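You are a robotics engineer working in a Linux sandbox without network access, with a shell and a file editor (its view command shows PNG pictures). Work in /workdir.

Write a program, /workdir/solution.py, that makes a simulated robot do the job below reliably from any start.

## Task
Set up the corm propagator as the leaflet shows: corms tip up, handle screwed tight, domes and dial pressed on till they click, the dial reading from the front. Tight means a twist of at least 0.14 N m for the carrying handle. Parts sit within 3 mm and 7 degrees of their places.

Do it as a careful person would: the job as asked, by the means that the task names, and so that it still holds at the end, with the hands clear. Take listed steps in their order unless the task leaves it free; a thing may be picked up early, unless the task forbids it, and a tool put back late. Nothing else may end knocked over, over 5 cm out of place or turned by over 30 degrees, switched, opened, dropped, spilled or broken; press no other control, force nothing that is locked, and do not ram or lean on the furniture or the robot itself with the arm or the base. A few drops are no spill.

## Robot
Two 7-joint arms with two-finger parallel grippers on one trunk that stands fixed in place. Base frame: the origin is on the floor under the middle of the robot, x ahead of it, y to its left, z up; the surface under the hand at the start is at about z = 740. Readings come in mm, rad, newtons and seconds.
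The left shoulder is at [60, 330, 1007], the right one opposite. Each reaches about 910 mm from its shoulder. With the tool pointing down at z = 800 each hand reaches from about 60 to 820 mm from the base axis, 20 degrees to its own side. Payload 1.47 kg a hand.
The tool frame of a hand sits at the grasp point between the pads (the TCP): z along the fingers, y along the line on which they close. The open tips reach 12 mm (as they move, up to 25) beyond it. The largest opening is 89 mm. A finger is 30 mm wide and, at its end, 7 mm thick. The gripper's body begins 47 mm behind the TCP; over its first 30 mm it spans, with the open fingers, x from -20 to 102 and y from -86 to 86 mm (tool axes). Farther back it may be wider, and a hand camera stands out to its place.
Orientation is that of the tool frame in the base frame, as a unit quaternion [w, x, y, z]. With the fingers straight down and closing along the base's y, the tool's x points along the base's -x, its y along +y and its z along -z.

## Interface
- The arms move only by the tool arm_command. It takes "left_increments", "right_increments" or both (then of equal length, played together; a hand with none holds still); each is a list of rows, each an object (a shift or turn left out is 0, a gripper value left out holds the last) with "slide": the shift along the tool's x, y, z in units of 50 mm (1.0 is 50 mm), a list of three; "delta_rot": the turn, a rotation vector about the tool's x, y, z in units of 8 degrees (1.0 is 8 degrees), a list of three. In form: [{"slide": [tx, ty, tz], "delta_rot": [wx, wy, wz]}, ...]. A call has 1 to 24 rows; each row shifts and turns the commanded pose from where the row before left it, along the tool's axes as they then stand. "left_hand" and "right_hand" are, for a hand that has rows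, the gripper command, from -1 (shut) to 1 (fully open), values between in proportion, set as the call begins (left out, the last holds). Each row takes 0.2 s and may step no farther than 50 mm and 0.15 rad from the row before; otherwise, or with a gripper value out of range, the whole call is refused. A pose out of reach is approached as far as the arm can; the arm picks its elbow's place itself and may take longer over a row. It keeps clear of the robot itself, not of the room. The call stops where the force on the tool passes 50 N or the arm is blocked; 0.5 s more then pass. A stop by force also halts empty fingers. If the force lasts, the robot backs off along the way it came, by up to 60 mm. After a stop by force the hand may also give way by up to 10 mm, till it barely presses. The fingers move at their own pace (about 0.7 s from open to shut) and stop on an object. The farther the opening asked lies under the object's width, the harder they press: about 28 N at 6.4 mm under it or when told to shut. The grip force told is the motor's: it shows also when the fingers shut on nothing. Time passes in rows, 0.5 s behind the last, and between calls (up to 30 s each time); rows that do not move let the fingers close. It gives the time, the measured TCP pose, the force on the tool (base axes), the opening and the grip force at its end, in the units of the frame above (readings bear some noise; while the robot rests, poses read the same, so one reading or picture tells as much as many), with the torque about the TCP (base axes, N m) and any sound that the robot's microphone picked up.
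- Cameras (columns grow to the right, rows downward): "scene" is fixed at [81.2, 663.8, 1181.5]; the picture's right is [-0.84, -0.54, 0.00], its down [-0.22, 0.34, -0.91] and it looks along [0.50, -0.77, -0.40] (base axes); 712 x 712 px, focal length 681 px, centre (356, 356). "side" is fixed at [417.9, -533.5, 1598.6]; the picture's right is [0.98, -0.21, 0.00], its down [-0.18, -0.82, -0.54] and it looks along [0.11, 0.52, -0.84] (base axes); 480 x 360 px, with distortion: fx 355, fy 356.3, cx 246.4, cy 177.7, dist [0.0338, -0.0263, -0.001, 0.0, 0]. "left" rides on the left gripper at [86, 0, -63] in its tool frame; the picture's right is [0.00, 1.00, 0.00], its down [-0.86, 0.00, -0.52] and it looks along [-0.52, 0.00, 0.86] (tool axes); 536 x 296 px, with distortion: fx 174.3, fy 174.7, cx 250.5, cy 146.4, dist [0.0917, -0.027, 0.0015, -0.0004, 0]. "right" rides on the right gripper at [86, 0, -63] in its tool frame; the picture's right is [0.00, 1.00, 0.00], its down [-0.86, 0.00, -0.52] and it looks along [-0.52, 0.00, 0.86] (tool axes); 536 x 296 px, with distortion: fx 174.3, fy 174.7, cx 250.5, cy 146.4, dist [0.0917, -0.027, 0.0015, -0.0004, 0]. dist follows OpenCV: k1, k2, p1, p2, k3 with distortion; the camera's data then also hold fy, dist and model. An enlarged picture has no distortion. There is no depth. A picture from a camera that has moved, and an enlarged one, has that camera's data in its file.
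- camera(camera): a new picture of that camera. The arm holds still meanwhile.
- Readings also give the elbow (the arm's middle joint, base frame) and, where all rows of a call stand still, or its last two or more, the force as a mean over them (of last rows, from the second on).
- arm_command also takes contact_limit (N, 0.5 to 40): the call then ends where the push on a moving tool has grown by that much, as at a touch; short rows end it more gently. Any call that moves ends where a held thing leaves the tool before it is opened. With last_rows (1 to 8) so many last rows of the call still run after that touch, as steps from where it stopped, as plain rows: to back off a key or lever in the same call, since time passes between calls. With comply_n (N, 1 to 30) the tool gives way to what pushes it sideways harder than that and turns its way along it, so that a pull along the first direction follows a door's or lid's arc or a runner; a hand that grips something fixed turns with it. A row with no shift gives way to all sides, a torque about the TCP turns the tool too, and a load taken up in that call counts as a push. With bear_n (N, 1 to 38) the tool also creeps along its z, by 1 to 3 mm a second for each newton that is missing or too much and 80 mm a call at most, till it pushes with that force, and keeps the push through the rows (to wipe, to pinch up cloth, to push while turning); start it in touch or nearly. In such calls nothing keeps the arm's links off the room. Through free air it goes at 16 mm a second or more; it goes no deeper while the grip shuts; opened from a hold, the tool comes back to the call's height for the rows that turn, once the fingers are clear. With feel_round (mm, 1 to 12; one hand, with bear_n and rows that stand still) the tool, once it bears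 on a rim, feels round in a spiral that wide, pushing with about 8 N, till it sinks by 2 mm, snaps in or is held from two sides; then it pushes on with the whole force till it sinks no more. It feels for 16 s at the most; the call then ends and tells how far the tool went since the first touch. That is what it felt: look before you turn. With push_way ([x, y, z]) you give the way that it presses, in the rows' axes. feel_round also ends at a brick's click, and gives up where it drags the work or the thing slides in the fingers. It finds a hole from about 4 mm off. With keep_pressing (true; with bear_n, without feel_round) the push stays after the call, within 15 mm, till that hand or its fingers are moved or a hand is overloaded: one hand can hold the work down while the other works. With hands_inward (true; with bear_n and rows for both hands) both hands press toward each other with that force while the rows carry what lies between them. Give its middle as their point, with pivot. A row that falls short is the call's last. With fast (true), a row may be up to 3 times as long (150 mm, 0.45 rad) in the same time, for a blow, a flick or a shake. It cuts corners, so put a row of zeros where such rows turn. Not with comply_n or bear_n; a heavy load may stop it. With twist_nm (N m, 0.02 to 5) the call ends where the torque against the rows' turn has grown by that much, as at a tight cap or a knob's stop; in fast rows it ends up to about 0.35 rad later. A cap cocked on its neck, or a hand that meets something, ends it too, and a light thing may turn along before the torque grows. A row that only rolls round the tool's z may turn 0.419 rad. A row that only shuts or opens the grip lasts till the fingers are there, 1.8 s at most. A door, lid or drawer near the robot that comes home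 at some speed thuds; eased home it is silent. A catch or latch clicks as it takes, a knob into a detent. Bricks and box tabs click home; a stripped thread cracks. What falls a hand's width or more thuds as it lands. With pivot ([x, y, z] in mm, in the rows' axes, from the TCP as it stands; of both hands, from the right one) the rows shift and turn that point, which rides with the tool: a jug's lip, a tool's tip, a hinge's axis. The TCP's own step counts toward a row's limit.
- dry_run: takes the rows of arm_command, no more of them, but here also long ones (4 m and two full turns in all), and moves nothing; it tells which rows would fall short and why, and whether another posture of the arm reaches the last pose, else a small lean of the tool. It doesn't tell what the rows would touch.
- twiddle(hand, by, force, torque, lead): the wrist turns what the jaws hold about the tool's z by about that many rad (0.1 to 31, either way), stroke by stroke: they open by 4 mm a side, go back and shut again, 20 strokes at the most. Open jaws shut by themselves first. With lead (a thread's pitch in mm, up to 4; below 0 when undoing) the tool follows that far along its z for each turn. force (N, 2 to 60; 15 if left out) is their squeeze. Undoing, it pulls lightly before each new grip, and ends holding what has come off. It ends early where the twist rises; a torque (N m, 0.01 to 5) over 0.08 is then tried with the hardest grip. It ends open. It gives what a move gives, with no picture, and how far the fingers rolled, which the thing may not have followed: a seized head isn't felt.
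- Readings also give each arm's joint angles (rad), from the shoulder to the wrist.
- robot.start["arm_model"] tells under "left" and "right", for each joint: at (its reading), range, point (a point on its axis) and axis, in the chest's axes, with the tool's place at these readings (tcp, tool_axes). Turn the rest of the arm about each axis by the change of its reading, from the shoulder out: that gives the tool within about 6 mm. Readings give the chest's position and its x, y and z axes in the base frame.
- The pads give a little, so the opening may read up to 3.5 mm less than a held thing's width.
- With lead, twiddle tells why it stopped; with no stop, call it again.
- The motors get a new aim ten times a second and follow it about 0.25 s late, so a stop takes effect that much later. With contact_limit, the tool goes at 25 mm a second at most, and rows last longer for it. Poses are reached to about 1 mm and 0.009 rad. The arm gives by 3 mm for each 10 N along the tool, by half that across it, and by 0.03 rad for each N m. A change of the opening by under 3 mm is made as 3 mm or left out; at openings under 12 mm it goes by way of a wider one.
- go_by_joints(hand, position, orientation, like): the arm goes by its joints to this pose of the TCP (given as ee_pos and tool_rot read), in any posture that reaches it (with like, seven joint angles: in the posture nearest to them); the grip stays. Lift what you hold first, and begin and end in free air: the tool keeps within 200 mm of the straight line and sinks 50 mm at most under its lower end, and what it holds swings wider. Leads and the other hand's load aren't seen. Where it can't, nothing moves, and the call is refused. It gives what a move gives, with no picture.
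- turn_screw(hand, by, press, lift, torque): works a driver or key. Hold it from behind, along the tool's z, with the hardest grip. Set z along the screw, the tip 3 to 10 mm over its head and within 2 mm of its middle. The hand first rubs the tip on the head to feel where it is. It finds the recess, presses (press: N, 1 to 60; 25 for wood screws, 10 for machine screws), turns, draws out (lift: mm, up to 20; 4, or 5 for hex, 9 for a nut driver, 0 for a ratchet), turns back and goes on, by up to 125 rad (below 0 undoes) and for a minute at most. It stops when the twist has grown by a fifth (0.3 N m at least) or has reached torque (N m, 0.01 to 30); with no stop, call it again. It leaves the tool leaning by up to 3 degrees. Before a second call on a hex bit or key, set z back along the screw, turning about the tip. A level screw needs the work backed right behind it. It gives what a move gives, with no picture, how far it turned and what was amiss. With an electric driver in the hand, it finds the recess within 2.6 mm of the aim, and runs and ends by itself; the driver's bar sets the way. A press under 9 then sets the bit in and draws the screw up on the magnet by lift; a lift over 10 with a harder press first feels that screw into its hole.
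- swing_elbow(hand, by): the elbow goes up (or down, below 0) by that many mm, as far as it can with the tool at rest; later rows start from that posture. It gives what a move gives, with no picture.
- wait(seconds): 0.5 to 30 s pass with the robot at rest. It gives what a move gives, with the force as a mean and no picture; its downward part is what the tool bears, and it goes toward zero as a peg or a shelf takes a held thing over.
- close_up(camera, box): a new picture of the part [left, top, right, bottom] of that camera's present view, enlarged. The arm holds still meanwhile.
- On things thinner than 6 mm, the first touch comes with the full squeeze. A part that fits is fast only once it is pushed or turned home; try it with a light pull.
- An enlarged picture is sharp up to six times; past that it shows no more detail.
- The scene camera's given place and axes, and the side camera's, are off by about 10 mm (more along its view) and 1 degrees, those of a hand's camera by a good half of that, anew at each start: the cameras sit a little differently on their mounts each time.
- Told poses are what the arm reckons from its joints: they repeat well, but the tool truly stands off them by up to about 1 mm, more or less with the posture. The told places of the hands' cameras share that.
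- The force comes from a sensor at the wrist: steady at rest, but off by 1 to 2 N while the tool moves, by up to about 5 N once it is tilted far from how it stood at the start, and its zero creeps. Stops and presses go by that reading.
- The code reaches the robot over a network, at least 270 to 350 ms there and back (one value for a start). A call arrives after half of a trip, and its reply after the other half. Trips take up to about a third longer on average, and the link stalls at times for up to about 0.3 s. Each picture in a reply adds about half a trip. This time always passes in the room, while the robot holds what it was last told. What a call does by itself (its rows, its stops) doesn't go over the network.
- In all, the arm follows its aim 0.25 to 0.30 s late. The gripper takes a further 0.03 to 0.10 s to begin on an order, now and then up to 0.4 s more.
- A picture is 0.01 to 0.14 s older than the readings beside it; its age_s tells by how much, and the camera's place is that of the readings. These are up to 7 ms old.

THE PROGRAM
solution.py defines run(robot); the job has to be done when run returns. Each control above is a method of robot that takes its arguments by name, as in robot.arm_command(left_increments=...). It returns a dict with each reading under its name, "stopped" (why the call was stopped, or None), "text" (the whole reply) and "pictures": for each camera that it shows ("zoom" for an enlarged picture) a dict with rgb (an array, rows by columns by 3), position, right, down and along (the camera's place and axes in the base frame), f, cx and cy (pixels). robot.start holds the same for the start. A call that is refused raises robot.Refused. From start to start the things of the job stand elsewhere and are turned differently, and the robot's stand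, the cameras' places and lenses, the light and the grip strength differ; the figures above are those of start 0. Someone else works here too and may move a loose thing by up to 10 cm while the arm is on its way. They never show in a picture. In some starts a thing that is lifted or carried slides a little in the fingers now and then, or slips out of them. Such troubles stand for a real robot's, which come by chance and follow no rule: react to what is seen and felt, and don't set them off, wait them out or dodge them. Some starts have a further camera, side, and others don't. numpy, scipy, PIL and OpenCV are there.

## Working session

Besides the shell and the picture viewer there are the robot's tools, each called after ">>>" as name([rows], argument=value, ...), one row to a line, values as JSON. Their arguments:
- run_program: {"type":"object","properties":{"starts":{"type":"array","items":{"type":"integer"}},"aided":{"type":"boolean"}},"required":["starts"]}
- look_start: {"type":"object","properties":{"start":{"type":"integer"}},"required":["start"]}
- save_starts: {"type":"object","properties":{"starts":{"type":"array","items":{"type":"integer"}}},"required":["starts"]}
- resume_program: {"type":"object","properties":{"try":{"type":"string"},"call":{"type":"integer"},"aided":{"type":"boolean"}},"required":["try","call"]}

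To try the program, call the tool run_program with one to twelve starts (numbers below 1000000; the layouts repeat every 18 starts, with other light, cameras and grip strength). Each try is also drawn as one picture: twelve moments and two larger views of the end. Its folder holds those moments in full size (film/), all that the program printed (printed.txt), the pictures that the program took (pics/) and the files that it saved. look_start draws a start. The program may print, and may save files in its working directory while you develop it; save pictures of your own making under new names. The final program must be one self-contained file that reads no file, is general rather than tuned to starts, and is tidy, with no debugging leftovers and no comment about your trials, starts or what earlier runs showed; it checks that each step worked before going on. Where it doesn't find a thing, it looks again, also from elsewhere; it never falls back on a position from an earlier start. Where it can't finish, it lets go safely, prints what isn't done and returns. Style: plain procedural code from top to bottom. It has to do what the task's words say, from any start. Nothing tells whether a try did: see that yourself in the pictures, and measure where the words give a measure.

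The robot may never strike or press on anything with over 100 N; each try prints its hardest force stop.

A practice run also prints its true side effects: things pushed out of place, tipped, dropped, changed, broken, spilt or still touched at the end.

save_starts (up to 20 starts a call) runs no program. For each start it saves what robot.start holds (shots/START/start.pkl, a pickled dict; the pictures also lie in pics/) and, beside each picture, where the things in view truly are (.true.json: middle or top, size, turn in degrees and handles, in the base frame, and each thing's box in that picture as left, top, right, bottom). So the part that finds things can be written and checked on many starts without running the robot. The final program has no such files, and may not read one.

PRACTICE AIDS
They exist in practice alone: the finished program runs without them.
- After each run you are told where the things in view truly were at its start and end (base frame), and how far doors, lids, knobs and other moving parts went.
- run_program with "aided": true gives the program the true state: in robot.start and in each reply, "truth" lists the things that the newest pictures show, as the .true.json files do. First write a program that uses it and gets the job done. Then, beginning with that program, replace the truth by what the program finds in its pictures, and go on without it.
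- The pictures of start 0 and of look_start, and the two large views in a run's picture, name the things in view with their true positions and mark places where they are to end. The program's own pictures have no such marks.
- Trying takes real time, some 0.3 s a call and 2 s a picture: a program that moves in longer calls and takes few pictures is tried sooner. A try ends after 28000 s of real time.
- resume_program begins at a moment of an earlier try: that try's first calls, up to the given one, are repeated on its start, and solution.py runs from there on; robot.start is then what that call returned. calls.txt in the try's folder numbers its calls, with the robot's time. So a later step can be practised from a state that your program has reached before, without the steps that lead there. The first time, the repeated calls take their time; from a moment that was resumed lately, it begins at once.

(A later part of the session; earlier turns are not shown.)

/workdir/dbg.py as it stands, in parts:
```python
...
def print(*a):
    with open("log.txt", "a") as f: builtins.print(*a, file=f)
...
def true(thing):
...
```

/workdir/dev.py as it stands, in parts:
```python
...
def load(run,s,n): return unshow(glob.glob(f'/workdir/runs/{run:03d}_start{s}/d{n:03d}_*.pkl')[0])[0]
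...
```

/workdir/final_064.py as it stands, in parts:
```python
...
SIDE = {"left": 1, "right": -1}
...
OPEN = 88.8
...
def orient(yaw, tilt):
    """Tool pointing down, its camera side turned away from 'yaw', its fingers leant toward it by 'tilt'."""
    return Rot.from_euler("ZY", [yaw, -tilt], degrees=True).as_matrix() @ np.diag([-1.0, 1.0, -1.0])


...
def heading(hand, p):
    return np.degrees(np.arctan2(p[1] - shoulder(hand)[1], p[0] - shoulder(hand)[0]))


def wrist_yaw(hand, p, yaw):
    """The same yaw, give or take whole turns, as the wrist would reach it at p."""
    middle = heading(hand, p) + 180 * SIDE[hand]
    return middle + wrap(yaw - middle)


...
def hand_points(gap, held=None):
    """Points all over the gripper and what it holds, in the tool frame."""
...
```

>>> resume_program(try="064_start120", call=55)

```text
start 120: the program ran to its end; ended at 125 s after 0 calls; force stops 1, the hardest at 50 N; side effects: none; picture: runs/068_start120/film.png
truly, at the start (base frame, mm): propagator base middle [656.0, 66.0, 756.0], turned -93.0 degrees; green cup middle [619.0, 422.0, 762.0], turned -84.0 degrees; dark corm middle [524.0, 445.0, 761.0], turned -84.0 degrees; black corm label middle [510.0, -135.0, 769.0], turned -90.0 degrees; green cup middle [628.0, 332.0, 762.0], turned -84.0 degrees; pale corm middle [529.0, 394.0, 761.0], turned -84.0 degrees; white corm label middle [553.0, -135.0, 769.0], turned -90.0 degrees; green cup middle [701.0, 430.0, 762.0], turned -84.0 degrees; dark corm middle [539.0, 290.0, 761.0], turned -84.0 degrees; black corm label middle [510.0, -200.0, 769.0], turned -90.0 degrees; green cup middle [708.0, 317.0, 762.0], turned 99.0 degrees; pale corm middle [534.0, 342.0, 761.0],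 turned -84.0 degrees; white corm label middle [553.0, -200.0, 769.0], turned -90.0 degrees; clear dome middle [627.0, -165.0, 770.0], turned -90.0 degrees; clear dome middle [627.0, -255.0, 770.0], turned -90.0 degrees; clear dome middle [710.0, -165.0, 770.0], turned -90.0 degrees
truly, at the end (base frame, mm): propagator base middle [560.0, 47.0, 756.0], turned -89.0 degrees; green cup middle [619.0, 422.0, 762.0], turned -84.0 degrees; dark corm middle [524.0, 445.0, 761.0], turned -84.0 degrees; black corm label middle [510.0, -135.0, 769.0], turned -90.0 degrees; green cup middle [628.0, 332.0, 762.0], turned -84.0 degrees; pale corm middle [529.0, 394.0, 761.0], turned -84.0 degrees; white corm label middle [553.0, -135.0, 769.0], turned -90.0 degrees; green cup middle [701.0, 430.0, 762.0], turned -84.0 degrees; dark corm middle [539.0, 290.0, 761.0], turned -84.0 degrees; black corm label middle [510.0, -200.0, 769.0], turned -90.0 degrees; green cup middle [708.0, 317.0, 762.0], turned 99.0 degrees; pale corm middle [534.0, 342.0, 761.0], turned -84.0 degrees; white corm label middle [553.0, -200.0, 769.0], turned -90.0 degrees; clear dome middle [627.0, -165.0, 770.0], turned -90.0 degrees; clear dome middle [627.0, -255.0, 770.0], turned -90.0 degrees; clear dome middle [710.0, -165.0, 770.0], turned -90.0 degrees
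['left_ee_pos: [515.6, 55.9, 1000.3]', 'left_ft_force: [0.1, 0.1, -0.1]', 'right_ee_pos: [460.7, -431.0, 1020.4]', 'right_ft_force: [0.0, 0.3, 0.1]', 'stops so far: 1, the hardest at 50 N']
```

>>> resume_program(try="064_start120", call=51)

```text
start 120: the program ran to its end; ended at 113 s after 0 calls; force stops 1, the hardest at 50 N; side effects: prop base is still touched; picture: runs/069_start120/film.png
truly, at the start (base frame, mm): propagator base middle [656.0, 66.0, 756.0], turned -93.0 degrees; green cup middle [619.0, 422.0, 762.0], turned -84.0 degrees; dark corm middle [524.0, 445.0, 761.0], turned -84.0 degrees; black corm label middle [510.0, -135.0, 769.0], turned -90.0 degrees; green cup middle [628.0, 332.0, 762.0], turned -84.0 degrees; pale corm middle [529.0, 394.0, 761.0], turned -84.0 degrees; white corm label middle [553.0, -135.0, 769.0], turned -90.0 degrees; green cup middle [701.0, 430.0, 762.0], turned -84.0 degrees; dark corm middle [539.0, 290.0, 761.0], turned -84.0 degrees; black corm label middle [510.0, -200.0, 769.0], turned -90.0 degrees; green cup middle [708.0, 317.0, 762.0], turned 99.0 degrees; pale corm middle [534.0, 342.0, 761.0], turned -84.0 degrees; white corm label middle [553.0, -200.0, 769.0], turned -90.0 degrees; clear dome middle [627.0, -165.0, 770.0], turned -90.0 degrees; clear dome middle [627.0, -255.0, 770.0], turned -90.0 degrees; clear dome middle [710.0, -165.0, 770.0], turned -90.0 degrees
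truly, at the end (base frame, mm): propagator base middle [560.0, 47.0, 756.0], turned -89.0 degrees; green cup middle [619.0, 422.0, 762.0], turned -84.0 degrees; dark corm middle [524.0, 445.0, 761.0], turned -84.0 degrees; black corm label middle [510.0, -135.0, 769.0], turned -90.0 degrees; green cup middle [628.0, 332.0, 762.0], turned -84.0 degrees; pale corm middle [529.0, 394.0, 761.0], turned -84.0 degrees; white corm label middle [553.0, -135.0, 769.0], turned -90.0 degrees; green cup middle [701.0, 430.0, 762.0], turned -84.0 degrees; dark corm middle [539.0, 290.0, 761.0], turned -84.0 degrees; black corm label middle [510.0, -200.0, 769.0], turned -90.0 degrees; green cup middle [708.0, 317.0, 762.0], turned 99.0 degrees; pale corm middle [534.0, 342.0, 761.0], turned -84.0 degrees; white corm label middle [553.0, -200.0, 769.0], turned -90.0 degrees; clear dome middle [627.0, -165.0, 770.0], turned -90.0 degrees; clear dome middle [627.0, -255.0, 770.0], turned -90.0 degrees; clear dome middle [710.0, -165.0, 770.0], turned -90.0 degrees
['left_ee_pos: [532.3, 145.9, 783.7]', 'left_ft_force: [0.5, 0.4, 0.6]', 'right_ee_pos: [460.8, -431.1, 1020.3]', 'right_ft_force: [0.0, 0.0, 0.2]', 'stops so far: 1, the hardest at 50 N']
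```

>>> resume_program(try="064_start120", call=44)

```text
start 120: the program ran to its end; ended at 98 s after 0 calls; force stops 1, the hardest at 50 N; side effects: none; picture: runs/070_start120/film.png
truly, at the start (base frame, mm): propagator base middle [656.0, 66.0, 756.0], turned -93.0 degrees; green cup middle [619.0, 422.0, 762.0], turned -84.0 degrees; dark corm middle [524.0, 445.0, 761.0], turned -84.0 degrees; black corm label middle [510.0, -135.0, 769.0], turned -90.0 degrees; green cup middle [628.0, 332.0, 762.0], turned -84.0 degrees; pale corm middle [529.0, 394.0, 761.0], turned -84.0 degrees; white corm label middle [553.0, -135.0, 769.0], turned -90.0 degrees; green cup middle [701.0, 430.0, 762.0], turned -84.0 degrees; dark corm middle [539.0, 290.0, 761.0], turned -84.0 degrees; black corm label middle [510.0, -200.0, 769.0], turned -90.0 degrees; green cup middle [708.0, 317.0, 762.0], turned 99.0 degrees; pale corm middle [534.0, 342.0, 761.0], turned -84.0 degrees; white corm label middle [553.0, -200.0, 769.0], turned -90.0 degrees; clear dome middle [627.0, -165.0, 770.0], turned -90.0 degrees; clear dome middle [627.0, -255.0, 770.0], turned -90.0 degrees; clear dome middle [710.0, -165.0, 770.0], turned -90.0 degrees
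truly, at the end (base frame, mm): propagator base middle [656.0, 66.0, 756.0], turned -93.0 degrees; green cup middle [619.0, 422.0, 762.0], turned -84.0 degrees; dark corm middle [524.0, 445.0, 761.0], turned -84.0 degrees; black corm label middle [510.0, -135.0, 769.0], turned -90.0 degrees; green cup middle [628.0, 332.0, 762.0], turned -84.0 degrees; pale corm middle [529.0, 394.0, 761.0], turned -84.0 degrees; white corm label middle [553.0, -135.0, 769.0], turned -90.0 degrees; green cup middle [701.0, 430.0, 762.0], turned -84.0 degrees; dark corm middle [539.0, 290.0, 761.0], turned -84.0 degrees; black corm label middle [510.0, -200.0, 769.0], turned -90.0 degrees; green cup middle [708.0, 317.0, 762.0], turned 99.0 degrees; pale corm middle [534.0, 342.0, 761.0], turned -84.0 degrees; white corm label middle [553.0, -200.0, 769.0], turned -90.0 degrees; clear dome middle [627.0, -165.0, 770.0], turned -90.0 degrees; clear dome middle [627.0, -255.0, 770.0], turned -90.0 degrees; clear dome middle [710.0, -165.0, 770.0], turned -90.0 degrees
['left_ee_pos: [635.1, 166.6, 980.6]', 'left_ft_force: [0.0, 0.2, 0.2]', 'right_ee_pos: [460.7, -431.0, 1020.4]', 'right_ft_force: [-0.2, -0.1, 0.2]', 'stops so far: 1, the hardest at 50 N']
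```

>>> resume_program(try="064_start120", call=3)

```text
start 120: the program ran to its end; ended at 10 s after 0 calls; force stops 1, the hardest at 50 N; side effects: none; picture: runs/071_start120/film.png
truly, at the start (base frame, mm): propagator base middle [656.0, 66.0, 756.0], turned -93.0 degrees; green cup middle [619.0, 422.0, 762.0], turned -84.0 degrees; dark corm middle [524.0, 445.0, 761.0], turned -84.0 degrees; black corm label middle [510.0, -135.0, 769.0], turned -90.0 degrees; green cup middle [628.0, 332.0, 762.0], turned -84.0 degrees; pale corm middle [529.0, 394.0, 761.0], turned -84.0 degrees; white corm label middle [553.0, -135.0, 769.0], turned -90.0 degrees; green cup middle [701.0, 430.0, 762.0], turned -84.0 degrees; dark corm middle [539.0, 290.0, 761.0], turned -84.0 degrees; black corm label middle [510.0, -200.0, 769.0], turned -90.0 degrees; green cup middle [708.0, 317.0, 762.0], turned 99.0 degrees; pale corm middle [534.0, 342.0, 761.0], turned -84.0 degrees; white corm label middle [553.0, -200.0, 769.0], turned -90.0 degrees; clear dome middle [627.0, -165.0, 770.0], turned -90.0 degrees; clear dome middle [627.0, -255.0, 770.0], turned -90.0 degrees; clear dome middle [710.0, -165.0, 770.0], turned -90.0 degrees
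truly, at the end (base frame, mm): propagator base middle [656.0, 66.0, 756.0], turned -93.0 degrees; green cup middle [619.0, 422.0, 762.0], turned -84.0 degrees; dark corm middle [524.0, 445.0, 761.0], turned -84.0 degrees; black corm label middle [510.0, -135.0, 769.0], turned -90.0 degrees; green cup middle [628.0, 332.0, 762.0], turned -84.0 degrees; pale corm middle [529.0, 394.0, 761.0], turned -84.0 degrees; white corm label middle [553.0, -135.0, 769.0], turned -90.0 degrees; green cup middle [701.0, 430.0, 762.0], turned -84.0 degrees; dark corm middle [539.0, 290.0, 761.0], turned -84.0 degrees; black corm label middle [510.0, -200.0, 769.0], turned -90.0 degrees; green cup middle [708.0, 317.0, 762.0], turned 99.0 degrees; pale corm middle [534.0, 342.0, 761.0], turned -84.0 degrees; white corm label middle [553.0, -200.0, 769.0], turned -90.0 degrees; clear dome middle [627.0, -165.0, 770.0], turned -90.0 degrees; clear dome middle [627.0, -255.0, 770.0], turned -90.0 degrees; clear dome middle [710.0, -165.0, 770.0], turned -90.0 degrees
['left_ee_pos: [460.0, 429.8, 1020.2]', 'left_ft_force: [0.0, 0.1, -0.3]', 'right_ee_pos: [418.5, -501.1, 1068.4]', 'right_ft_force: [0.1, 0.0, -0.3]', 'stops so far: 1, the hardest at 50 N']
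```

```bash
cd /workdir && cat > solution.py <<'E'
def run(robot):
    print(robot.start["text"])
    for c in ("scene", "right", "left"):
        robot.camera(camera=c)
E
```

```text
(no output)
```

>>> resume_program(try="064_start120", call=2)

```text
start 120: the program ran to its end; ended at 6 s after 3 calls; force stops 1, the hardest at 50 N; side effects: none; picture: runs/072_start120/film.png
truly, at the start (base frame, mm): propagator base middle [656.0, 66.0, 756.0], turned -93.0 degrees; green cup middle [619.0, 422.0, 762.0], turned -84.0 degrees; dark corm middle [524.0, 445.0, 761.0], turned -84.0 degrees; black corm label middle [510.0, -135.0, 769.0], turned -90.0 degrees; green cup middle [628.0, 332.0, 762.0], turned -84.0 degrees; pale corm middle [529.0, 394.0, 761.0], turned -84.0 degrees; white corm label middle [553.0, -135.0, 769.0], turned -90.0 degrees; green cup middle [701.0, 430.0, 762.0], turned -84.0 degrees; dark corm middle [539.0, 290.0, 761.0], turned -84.0 degrees; black corm label middle [510.0, -200.0, 769.0], turned -90.0 degrees; green cup middle [708.0, 317.0, 762.0], turned 99.0 degrees; pale corm middle [534.0, 342.0, 761.0], turned -84.0 degrees; white corm label middle [553.0, -200.0, 769.0], turned -90.0 degrees; clear dome middle [627.0, -165.0, 770.0], turned -90.0 degrees; clear dome middle [627.0, -255.0, 770.0], turned -90.0 degrees; clear dome middle [710.0, -165.0, 770.0], turned -90.0 degrees
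truly, at the end (base frame, mm): propagator base middle [656.0, 66.0, 756.0], turned -93.0 degrees; green cup middle [619.0, 422.0, 762.0], turned -84.0 degrees; dark corm middle [524.0, 445.0, 761.0], turned -84.0 degrees; black corm label middle [510.0, -135.0, 769.0], turned -90.0 degrees; green cup middle [628.0, 332.0, 762.0], turned -84.0 degrees; pale corm middle [529.0, 394.0, 761.0], turned -84.0 degrees; white corm label middle [553.0, -135.0, 769.0], turned -90.0 degrees; green cup middle [701.0, 430.0, 762.0], turned -84.0 degrees; dark corm middle [539.0, 290.0, 761.0], turned -84.0 degrees; black corm label middle [510.0, -200.0, 769.0], turned -90.0 degrees; green cup middle [708.0, 317.0, 762.0], turned 99.0 degrees; pale corm middle [534.0, 342.0, 761.0], turned -84.0 degrees; white corm label middle [553.0, -200.0, 769.0], turned -90.0 degrees; clear dome middle [627.0, -165.0, 770.0], turned -90.0 degrees; clear dome middle [627.0, -255.0, 770.0], turned -90.0 degrees; clear dome middle [710.0, -165.0, 770.0], turned -90.0 degrees
time_s: 4.1
left_ee_pos: [460.0, 429.8, 1020.2]
left_tool_rot: [0.001, -0.382, 0.924, -0.002]
left_ft_force: [0.3, 0.2, 0.1]
left_torque: [-0.03, 0.05, 0.0]
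left_finger_gap: 88.9
left_gripper_force: 0.1
left_joint angles: [-0.052, -0.225, -0.176, 2.122, -0.038, 1.239, -2.569]
left_elbow: [44.2, 338.1, 1304.1]
right_ee_pos: [372.0, -582.1, 1067.6]
right_tool_rot: [0.006, -0.018, 0.999, 0.028]
right_ft_force: [-0.9, 3.0, 0.4]
right_torque: [-0.21, -0.08, -0.06]
right_finger_gap: 88.4
right_gripper_force: 0.1
right_joint angles: [0.77, 0.946, -2.108, 1.925, 0.808, 1.813, 1.698]
right_elbow: [250.8, -208.0, 1200.0]
chest position: [0.2, -0.0, 1007.2]
chest axes: [[1.0, 0.0, 0.0], [0.0, 1.0, -0.0001], [0.0, 0.0001, 1.0]]
stops so far: 1, the hardest at 50 N
stopped (right hand): the force on the tool passed its limit at 50 N (the readings are from after the stop); the commanded pose is now the measured one
```

>>> save_starts(starts=[120])

```text
shots/120: start.pkl, pics/000_scene.true.json, pics/000_right.true.json, pics/000_left.true.json, pics/000_side.true.json
```

```bash
cd /workdir && ls runs/072_start120/pics; python3 - <<'E'
import pickle,glob,cv2,numpy as np
for s in sorted(glob.glob('shots/*/start.pkl'),key=lambda f:int(f.split('/')[1])):
    d=pickle.load(open(s,'rb'))
    print(s.split('/')[1], d['left_ee_pos'], np.round(d['left_joint angles'],2).tolist(), '|', d['right_ee_pos'], np.round(d['right_joint angles'],2).tolist())
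d=pickle.load(open('shots/120/start.pkl','rb'))
print({k:v for k,v in d.items() if k not in('pictures','arm_model','text')})
print(d['arm_model']['right'])
ims=[cv2.imread(f) for f in sorted(glob.glob('runs/072_start120/pics/*.png'))]
print([i.shape for i in ims])
ims=[cv2.imread('shots/120/pics/000_scene.png'),cv2.imread('shots/120/pics/000_side.png'),cv2.imread('shots/120/pics/000_right.png')]+ims
ims=[cv2.resize(i,(int(i.shape[1]*400/i.shape[0]),400)) for i in ims]
rows=[np.hstack(ims[:3]),np.hstack(ims[-3:])]
w=max(r.shape[1] for r in rows)
cv2.imwrite('v/s.png',np.vstack([np.pad(r,((0,0),(0,w-r.shape[1]),(0,0))) for r in rows]))
E
```

```text
003_scene.json
003_scene.png
004_right.json
004_right.png
005_left.json
005_left.png
0 [433.7, 162.1, 1065.3] [0.7, -0.24, -0.24, 2.01, -0.06, 1.37, -2.67] | [361.0, -151.4, 1088.3] [1.02, -0.48, -0.37, 2.11, -0.17, 1.48, -2.44]
1 [528.4, 230.1, 1002.1] [0.1, 0.01, 0.11, 1.93, -0.0, 1.2, -2.93] | [384.0, -75.7, 1064.0] [0.76, -0.23, -0.09, 2.0, -0.02, 1.36, -2.46]
2 [458.6, 194.5, 991.0] [1.42, -0.34, -0.98, 2.15, -0.3, 1.2, -2.56] | [424.5, -184.2, 1019.0] [1.42, -0.48, -0.87, 2.17, -0.38, 1.32, -2.43]
3 [372.6, 120.9, 1079.4] [1.06, -0.38, -0.38, 2.06, -0.14, 1.44, -2.42] | [304.7, -647.2, 1057.3] [-0.47, -0.29, -0.39, 2.06, -0.11, 1.36, 2.33]
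4 [434.1, 160.4, 1070.3] [0.7, -0.24, -0.23, 1.99, -0.06, 1.39, -2.66] | [463.6, -261.4, 999.1] [1.68, -0.83, -1.14, 2.12, -0.74, 1.48, -2.35]
5 [462.3, 267.7, 1024.4] [1.59, -0.73, -1.09, 2.08, -0.63, 1.47, -2.44] | [442.1, -136.1, 986.4] [0.93, -0.16, -0.43, 2.14, -0.08, 1.15, -2.61]
6 [426.9, 179.6, 1018.3] [0.68, -0.28, -0.26, 2.17, -0.08, 1.24, -2.69] | [485.3, -304.7, 1031.3] [1.21, -0.37, -0.99, 2.04, -0.32, 1.32, -2.82]
7 [449.3, 224.9, 1023.8] [1.3, -0.43, -0.88, 2.13, -0.34, 1.31, -2.58] | [477.8, -128.2, 997.3] [0.36, -0.04, 0.09, 2.0, 0.0, 1.18, -2.7]
8 [486.2, 223.1, 1004.9] [1.65, -0.45, -1.21, 2.05, -0.44, 1.29, -2.54] | [442.5, -136.6, 1026.4] [0.95, -0.19, -0.44, 2.05, -0.08, 1.26, -2.6]
9 [419.6, 195.0, 1019.9] [0.67, -0.33, -0.27, 2.21, -0.09, 1.25, -2.7] | [434.2, -160.9, 1014.3] [1.45, -0.38, -0.89, 2.13, -0.3, 1.27, -2.45]
10 [460.6, 198.4, 1081.2] [1.12, -0.26, -0.69, 1.92, -0.17, 1.43, -2.68] | [440.5, -141.5, 1037.1] [1.46, -0.3, -0.87, 2.03, -0.24, 1.32, -2.48]
11 [437.0, 151.7, 1006.2] [0.69, -0.2, -0.23, 2.14, -0.05, 1.2, -2.66] | [415.6, -203.6, 1015.3] [1.39, -0.56, -0.85, 2.22, -0.43, 1.34, -2.42]
12 [462.6, 242.0, 1026.8] [1.3, -0.41, -0.93, 2.09, -0.34, 1.32, -2.64] | [374.3, -578.3, 1082.0] [0.19, -0.37, -0.71, 1.98, -0.24, 1.45, 2.69]
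13 [487.6, 250.8, 998.9] [1.39, -0.32, -1.08, 2.09, -0.3, 1.22, -2.71] | [290.1, -512.5, 987.5] [-0.77, -0.64, 0.08, 2.54, 0.05, 1.24, 2.42]
14 [478.4, 127.4, 1052.6] [0.44, -0.05, 0.02, 1.85, 0.0, 1.34, -2.69] | [461.0, -231.2, 1001.6] [1.59, -0.6, -1.11, 2.13, -0.54, 1.34, -2.44]
15 [465.9, 198.6, 991.1] [0.64, -0.17, -0.31, 2.14, -0.05, 1.16, -2.78] | [421.7, -189.9, 1060.6] [1.43, -0.52, -0.83, 2.07, -0.38, 1.44, -2.43]
16 [378.3, 101.2, 1072.7] [0.76, -0.3, -0.12, 2.04, -0.04, 1.4, -2.48] | [418.3, -198.3, 1050.1] [1.41, -0.55, -0.83, 2.12, -0.4, 1.43, -2.42]
17 [427.6, 176.5, 1062.8] [0.68, -0.28, -0.25, 2.05, -0.07, 1.37, -2.68] | [474.3, -128.9, 1020.7] [0.38, -0.06, 0.07, 1.95, 0.0, 1.25, -2.69]
120 [487.2, 271.0, 995.1] [1.38, -0.36, -1.1, 2.11, -0.34, 1.22, -2.72] | [374.2, -579.1, 1080.6] [0.79, 0.98, -2.15, 1.92, 0.8, 1.81, 1.74]
{'stopped': None, 'time_s': 0.0, 'left_ee_pos': [487.2, 271.0, 995.1], 'left_tool_rot': [0.001, -0.002, 1.0, -0.001], 'left_ft_force': [0.0, 0.0, 0.0], 'left_torque': [0.0, 0.0, 0.0], 'left_finger_gap': 88.9, 'left_gripper_force': 0.0, 'left_joint angles': [1.375, -0.363, -1.105, 2.107, -0.344, 1.223, -2.719], 'left_elbow': [90.1, 420.2, 1289.1], 'right_ee_pos': [374.2, -579.1, 1080.6], 'right_tool_rot': [0.0, -0.001, 1.0, 0.0], 'right_ft_force': [0.0, 0.0, 0.0], 'right_torque': [0.0, 0.0, 0.0], 'right_finger_gap': 88.9, 'right_gripper_force': 0.0, 'right_joint angles': [0.791, 0.984, -2.147, 1.915, 0.805, 1.813, 1.74], 'right_elbow': [252.1, -198.9, 1193.0], 'chest position': [0.2, -0.1, 1007.2], 'chest axes': [[1.0, 0.0004, 0.0], [-0.0004, 1.0, 0.0], [0.0, 0.0, 1.0]]}
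{'at': [0.79063, 0.98471, -2.14658, 1.9148, 0.80442, 1.81392, 1.74027], 'range': [[-3.05433, 3.05433], [-2.02458, 2.05949], [-3.05433, 3.05433], [-0.05236, 3.15905], [-3.05433, 3.05433], [-1.65806, 3.10669], [-3.05433, 3.05433]], 'point': [[60.0, -330.0, 0.0], [60.0, -330.0, 0.0], [231.7, -156.5, 162.0], [251.9, -198.7, 185.9], [360.9, -504.2, 320.5], [360.9, -504.2, 320.5], [373.8, -579.1, 223.4]], 'axis': [[0.0, 0.0, 1.0], [-0.7108, 0.7034, 0.0], [0.5861, 0.5922, 0.5531], [0.7133, -0.0534, -0.6988], [0.1641, -0.9567, 0.2406], [0.9856, 0.1692, 0.0008], [0.0007, 0.0003, -1.0]], 'slides': [False, False, False, False, False, False, False], 'tcp': [373.9, -579.0, 73.6], 'tool_axes': [[-1.0, -0.0006, -0.0007], [-0.0006, 1.0, 0.0003], [0.0007, 0.0003, -1.0]]}
[(712, 712, 3), (296, 536, 3), (296, 536, 3)]
```

View /workdir/v/s.png

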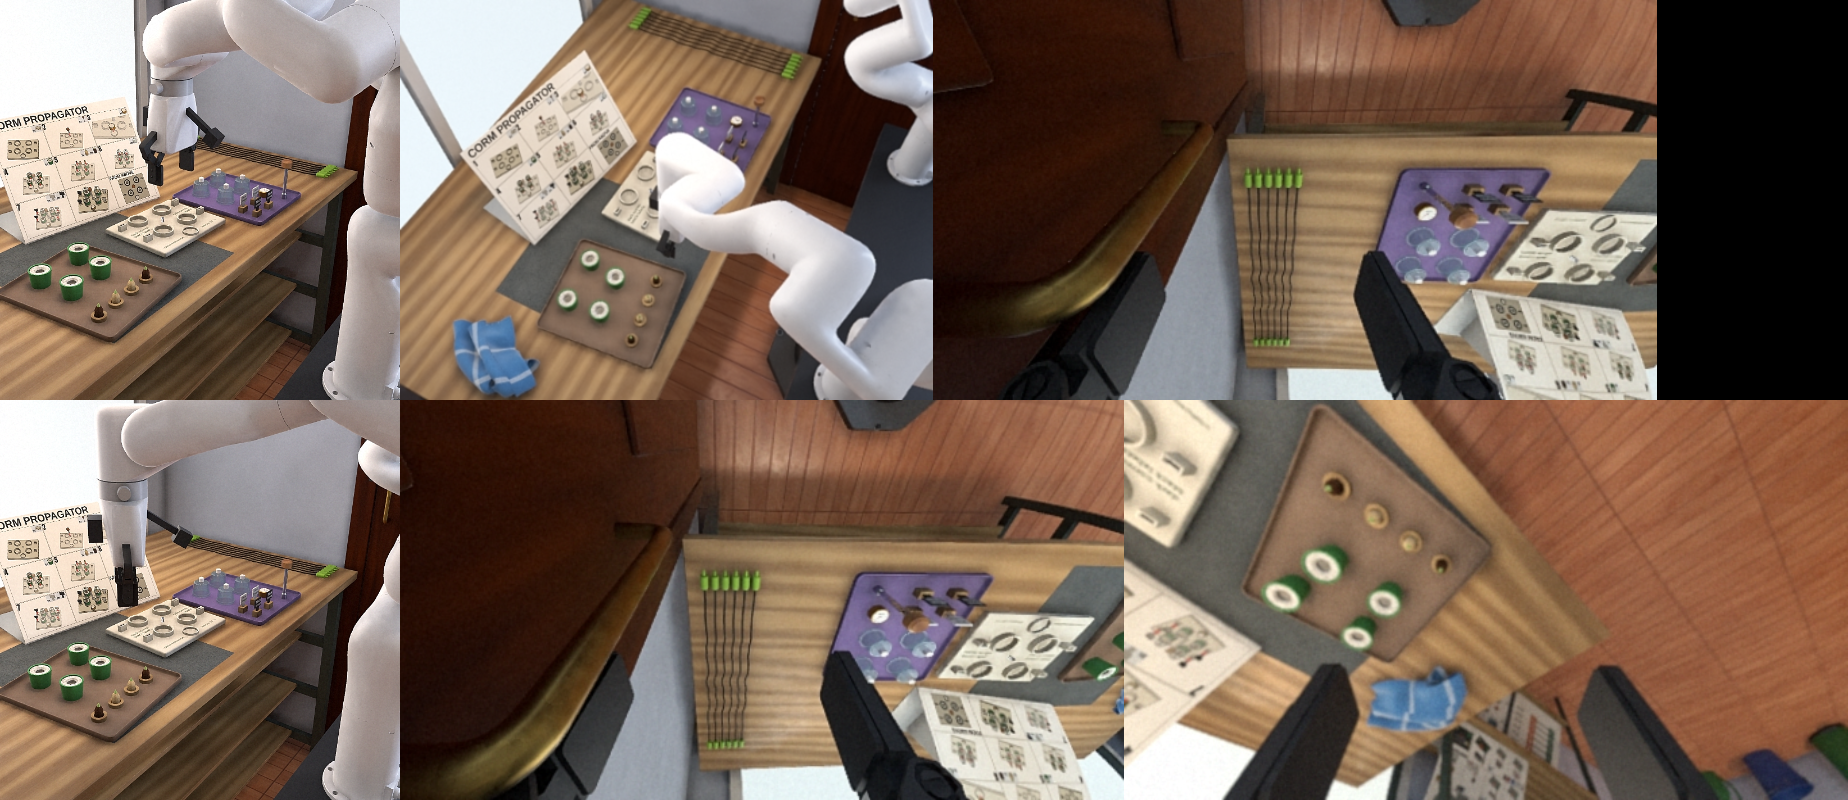

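>>> save_starts(starts=[2001,2010,2011,2019,2028,2029,2037,2046,2047,2055,2064,2065,2073,2082,2083,2091,2100,2101,2118,2119])

```text
shots/2001: start.pkl, pics/000_scene.true.json, pics/000_right.true.json, pics/000_left.true.json, pics/000_side.true.json
shots/2010: start.pkl, pics/000_scene.true.json, pics/000_right.true.json, pics/000_left.true.json, pics/000_side.true.json
shots/2011: start.pkl, pics/000_scene.true.json, pics/000_right.true.json, pics/000_left.true.json, pics/000_side.true.json
shots/2019: start.pkl, pics/000_scene.true.json, pics/000_right.true.json, pics/000_left.true.json, pics/000_side.true.json
shots/2028: start.pkl, pics/000_scene.true.json, pics/000_right.true.json, pics/000_left.true.json, pics/000_side.true.json
shots/2029: start.pkl, pics/000_scene.true.json, pics/000_right.true.json, pics/000_left.true.json, pics/000_side.true.json
shots/2037: start.pkl, pics/000_scene.true.json, pics/000_right.true.json, pics/000_left.true.json, pics/000_side.true.json
shots/2046: start.pkl, pics/000_scene.true.json, pics/000_right.true.json, pics/000_left.true.json, pics/000_side.true.json
shots/2047: start.pkl, pics/000_scene.true.json, pics/000_right.true.json, pics/000_left.true.json, pics/000_side.true.json
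shots/2055: start.pkl, pics/000_scene.true.json, pics/000_right.true.json, pics/000_left.true.json, pics/000_side.true.json
shots/2064: start.pkl, pics/000_scene.true.json, pics/000_right.true.json, pics/000_left.true.json, pics/000_side.true.json
shots/2065: start.pkl, pics/000_scene.true.json, pics/000_right.true.json, pics/000_left.true.json, pics/000_side.true.json
shots/2073: start.pkl, pics/000_scene.true.json, pics/000_right.true.json, pics/000_left.true.json, pics/000_side.true.json
shots/2082: start.pkl, pics/000_scene.true.json, pics/000_right.true.json, pics/000_left.true.json, pics/000_side.true.json
shots/2083: start.pkl, pics/000_scene.true.json, pics/000_right.true.json, pics/000_left.true.json, pics/000_side.true.json
shots/2091: start.pkl, pics/000_scene.true.json, pics/000_right.true.json, pics/000_left.true.json, pics/000_side.true.json
shots/2100: start.pkl, pics/000_scene.true.json, pics/000_right.true.json, pics/000_left.true.json, pics/000_side.true.json
shots/2101: start.pkl, pics/000_scene.true.json, pics/000_right.true.json, pics/000_left.true.json, pics/000_side.true.json
shots/2118: start.pkl, pics/000_scene.true.json, pics/000_right.true.json, pics/000_left.true.json, pics/000_side.true.json
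shots/2119: start.pkl, pics/000_scene.true.json, pics/000_right.true.json, pics/000_left.true.json, pics/000_side.true.json
```

>>> save_starts(starts=[3006,3007,3008,3010,3011,3012,3013,3014,3015,3016,3017,3020,3021,3022,3023,3029,3047,3065,3083,3101])

```text
shots/3006: start.pkl, pics/000_scene.true.json, pics/000_right.true.json, pics/000_left.true.json, pics/000_side.true.json
shots/3007: start.pkl, pics/000_scene.true.json, pics/000_right.true.json, pics/000_left.true.json, pics/000_side.true.json
shots/3008: start.pkl, pics/000_scene.true.json, pics/000_right.true.json, pics/000_left.true.json, pics/000_side.true.json
shots/3010: start.pkl, pics/000_scene.true.json, pics/000_right.true.json, pics/000_left.true.json, pics/000_side.true.json
shots/3011: start.pkl, pics/000_scene.true.json, pics/000_right.true.json, pics/000_left.true.json, pics/000_side.true.json
shots/3012: start.pkl, pics/000_scene.true.json, pics/000_right.true.json, pics/000_left.true.json, pics/000_side.true.json
shots/3013: start.pkl, pics/000_scene.true.json, pics/000_right.true.json, pics/000_left.true.json, pics/000_side.true.json
shots/3014: start.pkl, pics/000_scene.true.json, pics/000_right.true.json, pics/000_left.true.json, pics/000_side.true.json
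shots/3015: start.pkl, pics/000_scene.true.json, pics/000_right.true.json, pics/000_left.true.json, pics/000_side.true.json
shots/3016: start.pkl, pics/000_scene.true.json, pics/000_right.true.json, pics/000_left.true.json, pics/000_side.true.json
shots/3017: start.pkl, pics/000_scene.true.json, pics/000_right.true.json, pics/000_left.true.json, pics/000_side.true.json
shots/3020: start.pkl, pics/000_scene.true.json, pics/000_right.true.json, pics/000_left.true.json, pics/000_side.true.json
shots/3021: start.pkl, pics/000_scene.true.json, pics/000_right.true.json, pics/000_left.true.json, pics/000_side.true.json
shots/3022: start.pkl, pics/000_scene.true.json, pics/000_right.true.json, pics/000_left.true.json, pics/000_side.true.json
shots/3023: start.pkl, pics/000_scene.true.json, pics/000_right.true.json, pics/000_left.true.json, pics/000_side.true.json
shots/3029: start.pkl, pics/000_scene.true.json, pics/000_right.true.json, pics/000_left.true.json, pics/000_side.true.json
shots/3047: start.pkl, pics/000_scene.true.json, pics/000_right.true.json, pics/000_left.true.json, pics/000_side.true.json
shots/3065: start.pkl, pics/000_scene.true.json, pics/000_right.true.json, pics/000_left.true.json, pics/000_side.true.json
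shots/3083: start.pkl, pics/000_scene.true.json, pics/000_right.true.json, pics/000_left.true.json, pics/000_side.true.json
shots/3101: start.pkl, pics/000_scene.true.json, pics/000_right.true.json, pics/000_left.true.json, pics/000_side.true.json
```

```bash
cd /workdir && python3 - <<'E'
import pickle,glob,json,numpy as np
rows=[]
for s in glob.glob('shots/*/start.pkl'):
    n=int(s.split('/')[1]); d=pickle.load(open(s,'rb'))
    T=json.load(open(s.replace('start.pkl','pics/000_scene.true.json')))
    T=T['things'] if isinstance(T,dict) else T
    L=[t['centre'] for t in T if 'black' in t['name']]
    L=max(L,key=lambda c:c[1]) if L else [0,0]
    f=lambda v:' '.join('%5.1f'%x for x in v)
    g=lambda v:' '.join('%4d'%x for x in v)
    rows.append((n%18,n,f"{n%18:2d} {n:4d} lab {g(L[:2])} L {g(d['left_ee_pos'])} [{f(np.array(d['left_joint angles'])[[0,2,6]])}] R {g(d['right_ee_pos'])} [{f(np.array(d['right_joint angles'])[[0,1,2,6]])}] el {g(d['right_elbow'])} rel {g([d['right_ee_pos'][0]-L[0],d['right_ee_pos'][1]-L[1]])}"))
for r in sorted(rows): print(r[2])
E
```

```text
 0    0 lab  460 -235 L  433  162 1065 [  0.7  -0.2  -2.7] R  361 -151 1088 [  1.0  -0.5  -0.4  -2.4] el   28 -417 1290 rel  -99   83
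 0 3006 lab  460 -235 L  439  146  992 [  0.7  -0.2  -2.7] R  415 -204 1015 [  1.4  -0.6  -0.9  -2.4] el   76 -463 1273 rel  -44   30
 1    1 lab  410 -135 L  528  230 1002 [  0.1   0.1  -2.9] R  384  -75 1064 [  0.8  -0.2  -0.1  -2.5] el   52 -344 1304 rel  -26   59
 1 3007 lab  410 -135 L  400  232 1069 [  1.4  -0.8  -2.4] R  380  -91 1075 [  0.8  -0.3  -0.1  -2.5] el   45 -354 1302 rel  -29   43
 2    2 lab  460 -185 L  458  194  991 [  1.4  -1.0  -2.6] R  424 -184 1019 [  1.4  -0.5  -0.9  -2.4] el   83 -440 1282 rel  -35    0
 2 3008 lab  460 -185 L  442  135 1056 [  1.0  -0.4  -2.6] R  459 -217 1000 [  1.6  -0.6  -1.1  -2.4] el  111 -463 1268 rel    0  -32
 3    3 lab  510 -285 L  372  120 1079 [  1.1  -0.4  -2.4] R  304 -647 1057 [ -0.5  -0.3  -0.4   2.3] el   18 -330 1302 rel -205 -362
 3 2001 lab  510 -285 L  386   62 1053 [  0.6   0.0  -2.5] R  459 -314 1050 [  1.1  -0.5  -0.9  -2.8] el   51 -439 1284 rel  -50  -29
 3 2019 lab  510 -285 L  450  108 1034 [  0.5   0.0  -2.6] R  390 -248 1091 [  1.3  -0.7  -0.7  -2.4] el   54 -494 1253 rel -119   36
 3 2037 lab  510 -285 L  387   54 1063 [  0.6   0.1  -2.5] R  404 -223 1067 [  1.4  -0.6  -0.8  -2.4] el   65 -476 1266 rel -105   61
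 3 2055 lab  510 -285 L  373  118 1077 [  1.1  -0.4  -2.4] R  426 -284 1068 [  1.5  -0.8  -0.9  -2.4] el   90 -527 1226 rel  -83    1
 3 2073 lab  510 -285 L  477  132  999 [  0.3   0.1  -2.7] R  396 -239 1056 [  1.3  -0.7  -0.8  -2.4] el   55 -491 1256 rel -113   45
 3 2091 lab  510 -285 L  455   81 1011 [  0.5   0.1  -2.6] R  444 -289 1033 [  1.1  -0.5  -0.8  -2.7] el   49 -448 1280 rel  -65   -4
 4    4 lab  560 -235 L  434  160 1070 [  0.7  -0.2  -2.7] R  463 -261  999 [  1.7  -0.8  -1.1  -2.3] el  130 -524 1220 rel  -96  -26
 4 3010 lab  560 -235 L  489  214  982 [  1.8  -1.3  -2.4] R  434 -247 1041 [  1.6  -0.8  -1.0  -2.3] el  111 -518 1230 rel -125  -12
 5    5 lab  560  -85 L  462  267 1024 [  1.6  -1.1  -2.4] R  442 -136  986 [  0.9  -0.2  -0.4  -2.6] el   77 -343 1304 rel -117  -51
 5 3011 lab  560  -85 L  435  308 1026 [ -1.1   0.9   2.7] R  304 -494 1058 [ -1.2  -0.7   0.4   2.3] el   20 -179 1260 rel -256 -409
 5 3029 lab  560  -85 L  427  320 1069 [ -1.2   0.9   2.7] R  373 -117 1074 [  0.9  -0.4  -0.3  -2.5] el   39 -382 1299 rel -186  -32
 5 3047 lab  560  -85 L  377  267 1084 [  0.8  -0.4  -2.7] R  304 -493 1005 [ -1.0  -0.7   0.3   2.3] el   -5 -199 1267 rel -255 -408
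 5 3065 lab  560  -85 L  306  646 1059 [ -0.8  -0.1   2.3] R  303 -494 1024 [ -0.9  -0.7   0.3   2.4] el  -14 -209 1268 rel -256 -409
 5 3083 lab  560  -85 L  401  230 1079 [  1.2  -0.7  -2.5] R  303 -494 1066 [ -0.9  -0.7   0.2   2.4] el  -17 -217 1271 rel -256 -409
 5 3101 lab  560  -85 L  381  263 1090 [  1.4  -0.7  -2.4] R  386  -64 1061 [  0.7  -0.2  -0.0  -2.5] el   54 -334 1305 rel -173   20
 6    6 lab  460 -235 L  426  179 1018 [  0.7  -0.3  -2.7] R  485 -304 1031 [  1.2  -0.4  -1.0  -2.8] el   73 -419 1290 rel   25  -69
 6 3012 lab  460 -235 L  373  117 1090 [  1.1  -0.4  -2.4] R  413 -208 1071 [  1.4  -0.6  -0.8  -2.4] el   74 -462 1273 rel  -46   26
 7    7 lab  410 -135 L  449  224 1023 [  1.3  -0.9  -2.6] R  477 -128  997 [  0.4  -0.0   0.1  -2.7] el   96 -311 1302 rel   67    6
 7 3013 lab  410 -135 L  440  219  990 [  0.6  -0.3  -2.8] R  363 -146 1090 [  1.0  -0.5  -0.4  -2.4] el   31 -412 1292 rel  -47  -11
 8    8 lab  460 -135 L  486  223 1004 [  1.6  -1.2  -2.5] R  442 -136 1026 [  1.0  -0.2  -0.4  -2.6] el   74 -349 1303 rel  -17   -1
 8 3014 lab  460 -135 L  492  205  995 [  1.7  -1.3  -2.5] R  428 -174 1068 [  1.5  -0.5  -0.9  -2.4] el   88 -431 1286 rel  -31  -39
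 9    9 lab  460 -185 L  419  195 1019 [  0.7  -0.3  -2.7] R  434 -160 1014 [  1.4  -0.4  -0.9  -2.5] el   91 -413 1290 rel  -25   24
 9 3015 lab  460 -185 L  423  186 1072 [  0.7  -0.3  -2.7] R  439 -145  996 [  1.5  -0.3  -0.9  -2.5] el   95 -391 1296 rel  -20   39
10   10 lab  510 -185 L  460  198 1081 [  1.1  -0.7  -2.7] R  440 -141 1037 [  1.5  -0.3  -0.9  -2.5] el   94 -390 1297 rel  -69   43
10 3016 lab  510 -185 L  418  197 1074 [  1.1  -0.6  -2.6] R  438 -148 1051 [  1.5  -0.4  -0.9  -2.4] el   96 -406 1292 rel  -71   36
11   11 lab  560 -185 L  437  151 1006 [  0.7  -0.2  -2.7] R  415 -203 1015 [  1.4  -0.6  -0.9  -2.4] el   76 -462 1273 rel -144  -18
11 3017 lab  560 -185 L  350  605 1022 [ -0.9   0.1   2.3] R  355 -600 1040 [ -0.6  -0.3  -0.1   2.4] el   35 -317 1302 rel -205 -415
12   12 lab  510 -135 L  462  242 1026 [  1.3  -0.9  -2.6] R  374 -578 1082 [  0.2  -0.4  -0.7   2.7] el    0 -377 1295 rel -135 -443
12  120 lab  510 -135 L  487  271  995 [  1.4  -1.1  -2.7] R  374 -579 1080 [  0.8   1.0  -2.1   1.7] el  252 -198 1193 rel -135 -444
12 2010 lab  510 -135 L  405  222 1072 [  0.6  -0.3  -2.7] R  374 -578 1074 [ -0.9  -0.3   0.2   2.4] el   47 -303 1303 rel -135 -443
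12 2028 lab  510 -135 L  419  271 1037 [  0.6  -0.3  -2.9] R  444 -130 1047 [  1.0  -0.2  -0.4  -2.6] el   75 -345 1304 rel  -65    4
12 2046 lab  510 -135 L  403  226 1080 [  0.6  -0.3  -2.7] R  590 -263  984 [ -1.0   0.7   1.5  -2.5] el  212 -459 1228 rel   80 -128
12 2064 lab  510 -135 L  406  220 1065 [  0.6  -0.3  -2.7] R  428 -175 1041 [  1.4  -0.5  -0.9  -2.4] el   86 -431 1286 rel  -81  -40
12 2082 lab  510 -135 L  414  205 1052 [  0.7  -0.3  -2.7] R  448 -112 1017 [  0.6  -0.1  -0.1  -2.6] el   79 -322 1304 rel  -61   23
12 2100 lab  510 -135 L  454  255 1041 [  1.2  -0.9  -2.6] R  290 -512 1003 [ -0.8  -0.6   0.1   2.4] el  -32 -234 1272 rel -219 -377
12 2118 lab  510 -135 L  409  215 1069 [  0.6  -0.3  -2.7] R  449 -111 1036 [  0.6  -0.1  -0.1  -2.6] el   78 -323 1304 rel  -61   23
13   13 lab  510 -135 L  487  250  998 [  1.4  -1.1  -2.7] R  290 -512  987 [ -0.8  -0.6   0.1   2.4] el  -30 -235 1274 rel -219 -377
13 2011 lab  510 -135 L  426  248 1024 [  0.6  -0.3  -2.8] R  289 -513  984 [ -0.8  -0.6   0.1   2.4] el  -31 -234 1274 rel -220 -378
13 2029 lab  510 -135 L  583  270  988 [  2.1  -1.7  -2.6] R  378  -98 1082 [  0.9  -0.3  -0.2  -2.5] el   45 -364 1302 rel -131   36
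13 2047 lab  510 -135 L  465  242  997 [  1.4  -1.0  -2.6] R  521 -210  992 [ -1.2   0.5   1.7  -2.5] el  156 -427 1271 rel   11  -75
13 2065 lab  510 -135 L  443  212 1005 [  0.6  -0.3  -2.8] R  446 -119 1021 [  0.7  -0.1  -0.2  -2.6] el   76 -330 1303 rel  -63   15
13 2083 lab  510 -135 L  408  217 1090 [  0.9  -0.5  -2.6] R  289 -512  999 [ -0.8  -0.6   0.1   2.4] el  -32 -233 1272 rel -220 -377
13 2101 lab  510 -135 L  553  324  984 [  1.9  -1.4  -2.5] R  434 -160 1056 [  1.5  -0.4  -0.9  -2.4] el   94 -416 1290 rel  -75  -25
13 2119 lab  510 -135 L  417  199 1090 [  1.1  -0.6  -2.6] R  445 -125 1049 [  0.8  -0.1  -0.2  -2.6] el   74 -335 1304 rel  -64    9
14   14 lab  460 -235 L  478  127 1052 [  0.4   0.0  -2.7] R  461 -231 1001 [  1.6  -0.6  -1.1  -2.4] el  110 -474 1263 rel    1    3
14 3020 lab  460 -235 L  373  118 1080 [  0.9  -0.3  -2.5] R  567 -348 1019 [  1.9  -0.7  -1.5  -2.7] el  166 -489 1235 rel  107 -113
15   15 lab  510 -235 L  465  198  991 [  0.6  -0.3  -2.8] R  421 -189 1060 [  1.4  -0.5  -0.8  -2.4] el   82 -448 1279 rel  -88   45
15 3021 lab  510 -235 L  426  179 1035 [  0.7  -0.3  -2.7] R  495 -326 1006 [  1.3  -0.4  -1.2  -2.8] el   83 -439 1283 rel  -14  -91
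16   16 lab  460 -235 L  378  101 1072 [  0.8  -0.1  -2.5] R  418 -198 1050 [  1.4  -0.5  -0.8  -2.4] el   79 -457 1276 rel  -41   36
16 3022 lab  460 -235 L  450  111  983 [  0.5   0.0  -2.6] R  425 -181 1027 [  1.4  -0.5  -0.9  -2.4] el   84 -438 1282 rel  -34   53
17   17 lab  460 -135 L  427  176 1062 [  0.7  -0.2  -2.7] R  474 -128 1020 [  0.4  -0.1   0.1  -2.7] el   90 -314 1303 rel   14    6
17 3023 lab  460 -135 L  389  251 1091 [  1.0  -0.6  -2.6] R  471 -141  986 [  0.4  -0.1   0.0  -2.7] el   90 -314 1303 rel   11   -6
```

```bash
cd /workdir && cp final_064.py solution.py && cat > /tmp/w/t33.py <<'E'
import pickle,glob,json,numpy as np
exec(open('/workdir/final_064.py').read())
def fk(m,q):
    R=np.eye(3); t=np.zeros(3)
    for a,p,d in zip(m['axis'],m['point'],np.array(q)-m['at']):
        r=Rot.from_rotvec(np.array(a)*d).as_matrix(); p=np.array(p)
        t=R@(p-r@p)+t; R=R@r
    return R@np.array(m['tcp'])+t+(0,0,1007), R@np.array(m['tool_axes']).T
def ik(m,q,p,R,like=None):
    q=np.array(q,float)
    def err(q):
        P,Q=fk(m,q); return np.r_[(P-p)/300,Rot.from_matrix(Q@R.T).as_rotvec()]
    for _ in range(60):
        e=err(q); J=np.array([(err(q+1e-4*np.eye(7)[k])-e)/1e-4 for k in range(7)]).T
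        Ji=np.linalg.pinv(J); dq=-Ji@e
        if like is not None: dq+=0.3*(np.eye(7)-Ji@J)@(like-q)
        q+=dq*min(1,0.15/max(np.abs(dq).max(),1e-9))
        if np.abs(dq).max()<1e-4: break
    return q
PTS=hand_points(OPEN)
def sweep(hand,m,q0,p,yaw):
    side,ahead=SIDE[hand],heading(hand,p); yaw=wrist_yaw(hand,p,yaw)
    like=np.array([np.radians(-side*ahead),0,0,1.9,0,1.3,np.radians(side*(yaw-ahead)-180)])
    q1=ik(m,like,p,orient(yaw,0),like)
    P=np.array([PTS@R.T+t for t,R in (fk(m,q) for q in np.linspace(q0,q1,25))])
    return "out %4d in %4d x %3d..%3d low %4d"%((side*P[...,1]).max(),(side*P[...,1]).min(),P[...,0].min(),P[...,0].max(),P[...,2].min())
for s in sorted(glob.glob('/workdir/shots/*/start.pkl'),key=lambda f:int(f.split('/')[-2])):
    d=pickle.load(open(s,'rb'))
    for hand in SIDE:
        m=d['arm_model'][hand]; q0=np.array(d[hand+'_joint angles']); p0,R0=fk(m,q0); sd=SIDE[hand]
        if q0[6]<0 and abs(q0[2])<1.3: continue
        pin=np.r_[p0[0],np.clip(p0[1],-300,300),p0[2]]
        q=q0
        for p in np.linspace(p0,pin,8): q=ik(m,q,p,R0)
        print(s.split('/')[-2].rjust(4),hand[0],p0.round().astype(int),'OLD',sweep(hand,m,q0,np.array([460,430*sd,1020.]),45*sd),'| NEW',sweep(hand,m,q,np.array([460,300*sd,1020.]),0),'j7 %.1f'%q[6])
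E
python3 /tmp/w/t33.py
```

```text
   3 r [ 305 -647 1057] OLD out  735 in  343 x 198..539 low 1007 | NEW out  409 in  197 x 198..516 low 1007 j7 3.0
  12 r [ 374 -579 1082] OLD out  667 in  337 x 267..541 low 1007 | NEW out  403 in  191 x 267..530 low 1007 j7 3.3
  13 r [ 290 -512  987] OLD out  608 in  336 x 184..532 low  974 | NEW out  403 in  193 x 184..516 low  974 j7 2.8
 120 r [ 374 -579 1081] OLD out  717 in  345 x 262..539 low  852 | NEW out  554 in  211 x 267..520 low  811 j7 2.1
2010 r [ 375 -578 1075] OLD out  666 in  339 x 268..541 low 1007 | NEW out  412 in  200 x 268..527 low 1007 j7 2.9
2011 r [ 290 -513  984] OLD out  608 in  336 x 183..532 low  972 | NEW out  402 in  192 x 183..516 low  972 j7 2.8
2029 l [584 271 988] OLD out  498 in  182 x 375..640 low  976 | NEW out  395 in  182 x 353..640 low  976 j7 -2.6
2046 r [ 589 -263  984] OLD out  498 in  174 x 375..645 low  894 | NEW out  388 in  154 x 353..645 low  894 j7 -2.5
2047 r [ 522 -211  992] OLD out  498 in  123 x 375..579 low  898 | NEW out  388 in  122 x 353..577 low  898 j7 -2.5
2083 r [ 290 -513 1000] OLD out  608 in  336 x 183..532 low  987 | NEW out  405 in  195 x 183..516 low  987 j7 2.8
2100 r [ 290 -512 1003] OLD out  608 in  336 x 184..532 low  991 | NEW out  405 in  196 x 184..516 low  991 j7 2.8
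2101 l [554 324 984] OLD out  498 in  235 x 355..609 low  971 | NEW out  419 in  210 x 347..609 low  971 j7 -2.5
3010 l [489 214 982] OLD out  498 in  126 x 365..545 low  970 | NEW out  388 in  126 x 348..545 low  970 j7 -2.4
3011 l [ 436  308 1026] OLD out  498 in  220 x 328..546 low 1007 | NEW out  404 in  197 x 328..539 low 1007 j7 2.8
3011 r [ 304 -494 1058] OLD out  594 in  336 x 197..532 low 1007 | NEW out  418 in  211 x 197..516 low 1007 j7 2.6
3017 l [ 351  605 1023] OLD out  693 in  341 x 245..540 low 1007 | NEW out  407 in  196 x 245..520 low 1007 j7 2.9
3017 r [ 354 -601 1040] OLD out  689 in  341 x 248..540 low 1007 | NEW out  408 in  196 x 248..523 low 1007 j7 3.0
3020 r [ 567 -349 1020] OLD out  498 in  260 x 364..623 low 1007 | NEW out  409 in  208 x 353..623 low 1007 j7 -2.6
3029 l [ 428  320 1070] OLD out  498 in  231 x 319..540 low 1007 | NEW out  411 in  204 x 319..532 low 1007 j7 2.7
3047 r [ 303 -494 1005] OLD out  591 in  334 x 197..532 low  992 | NEW out  405 in  198 x 197..516 low  992 j7 2.7
3065 l [ 306  646 1059] OLD out  734 in  344 x 199..539 low 1007 | NEW out  413 in  201 x 199..516 low 1007 j7 2.9
3065 r [ 304 -494 1024] OLD out  592 in  334 x 197..532 low 1007 | NEW out  409 in  201 x 197..516 low 1007 j7 2.7
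3083 r [ 304 -494 1067] OLD out  595 in  335 x 197..533 low 1007 | NEW out  417 in  206 x 197..516 low 1007 j7 2.8
```

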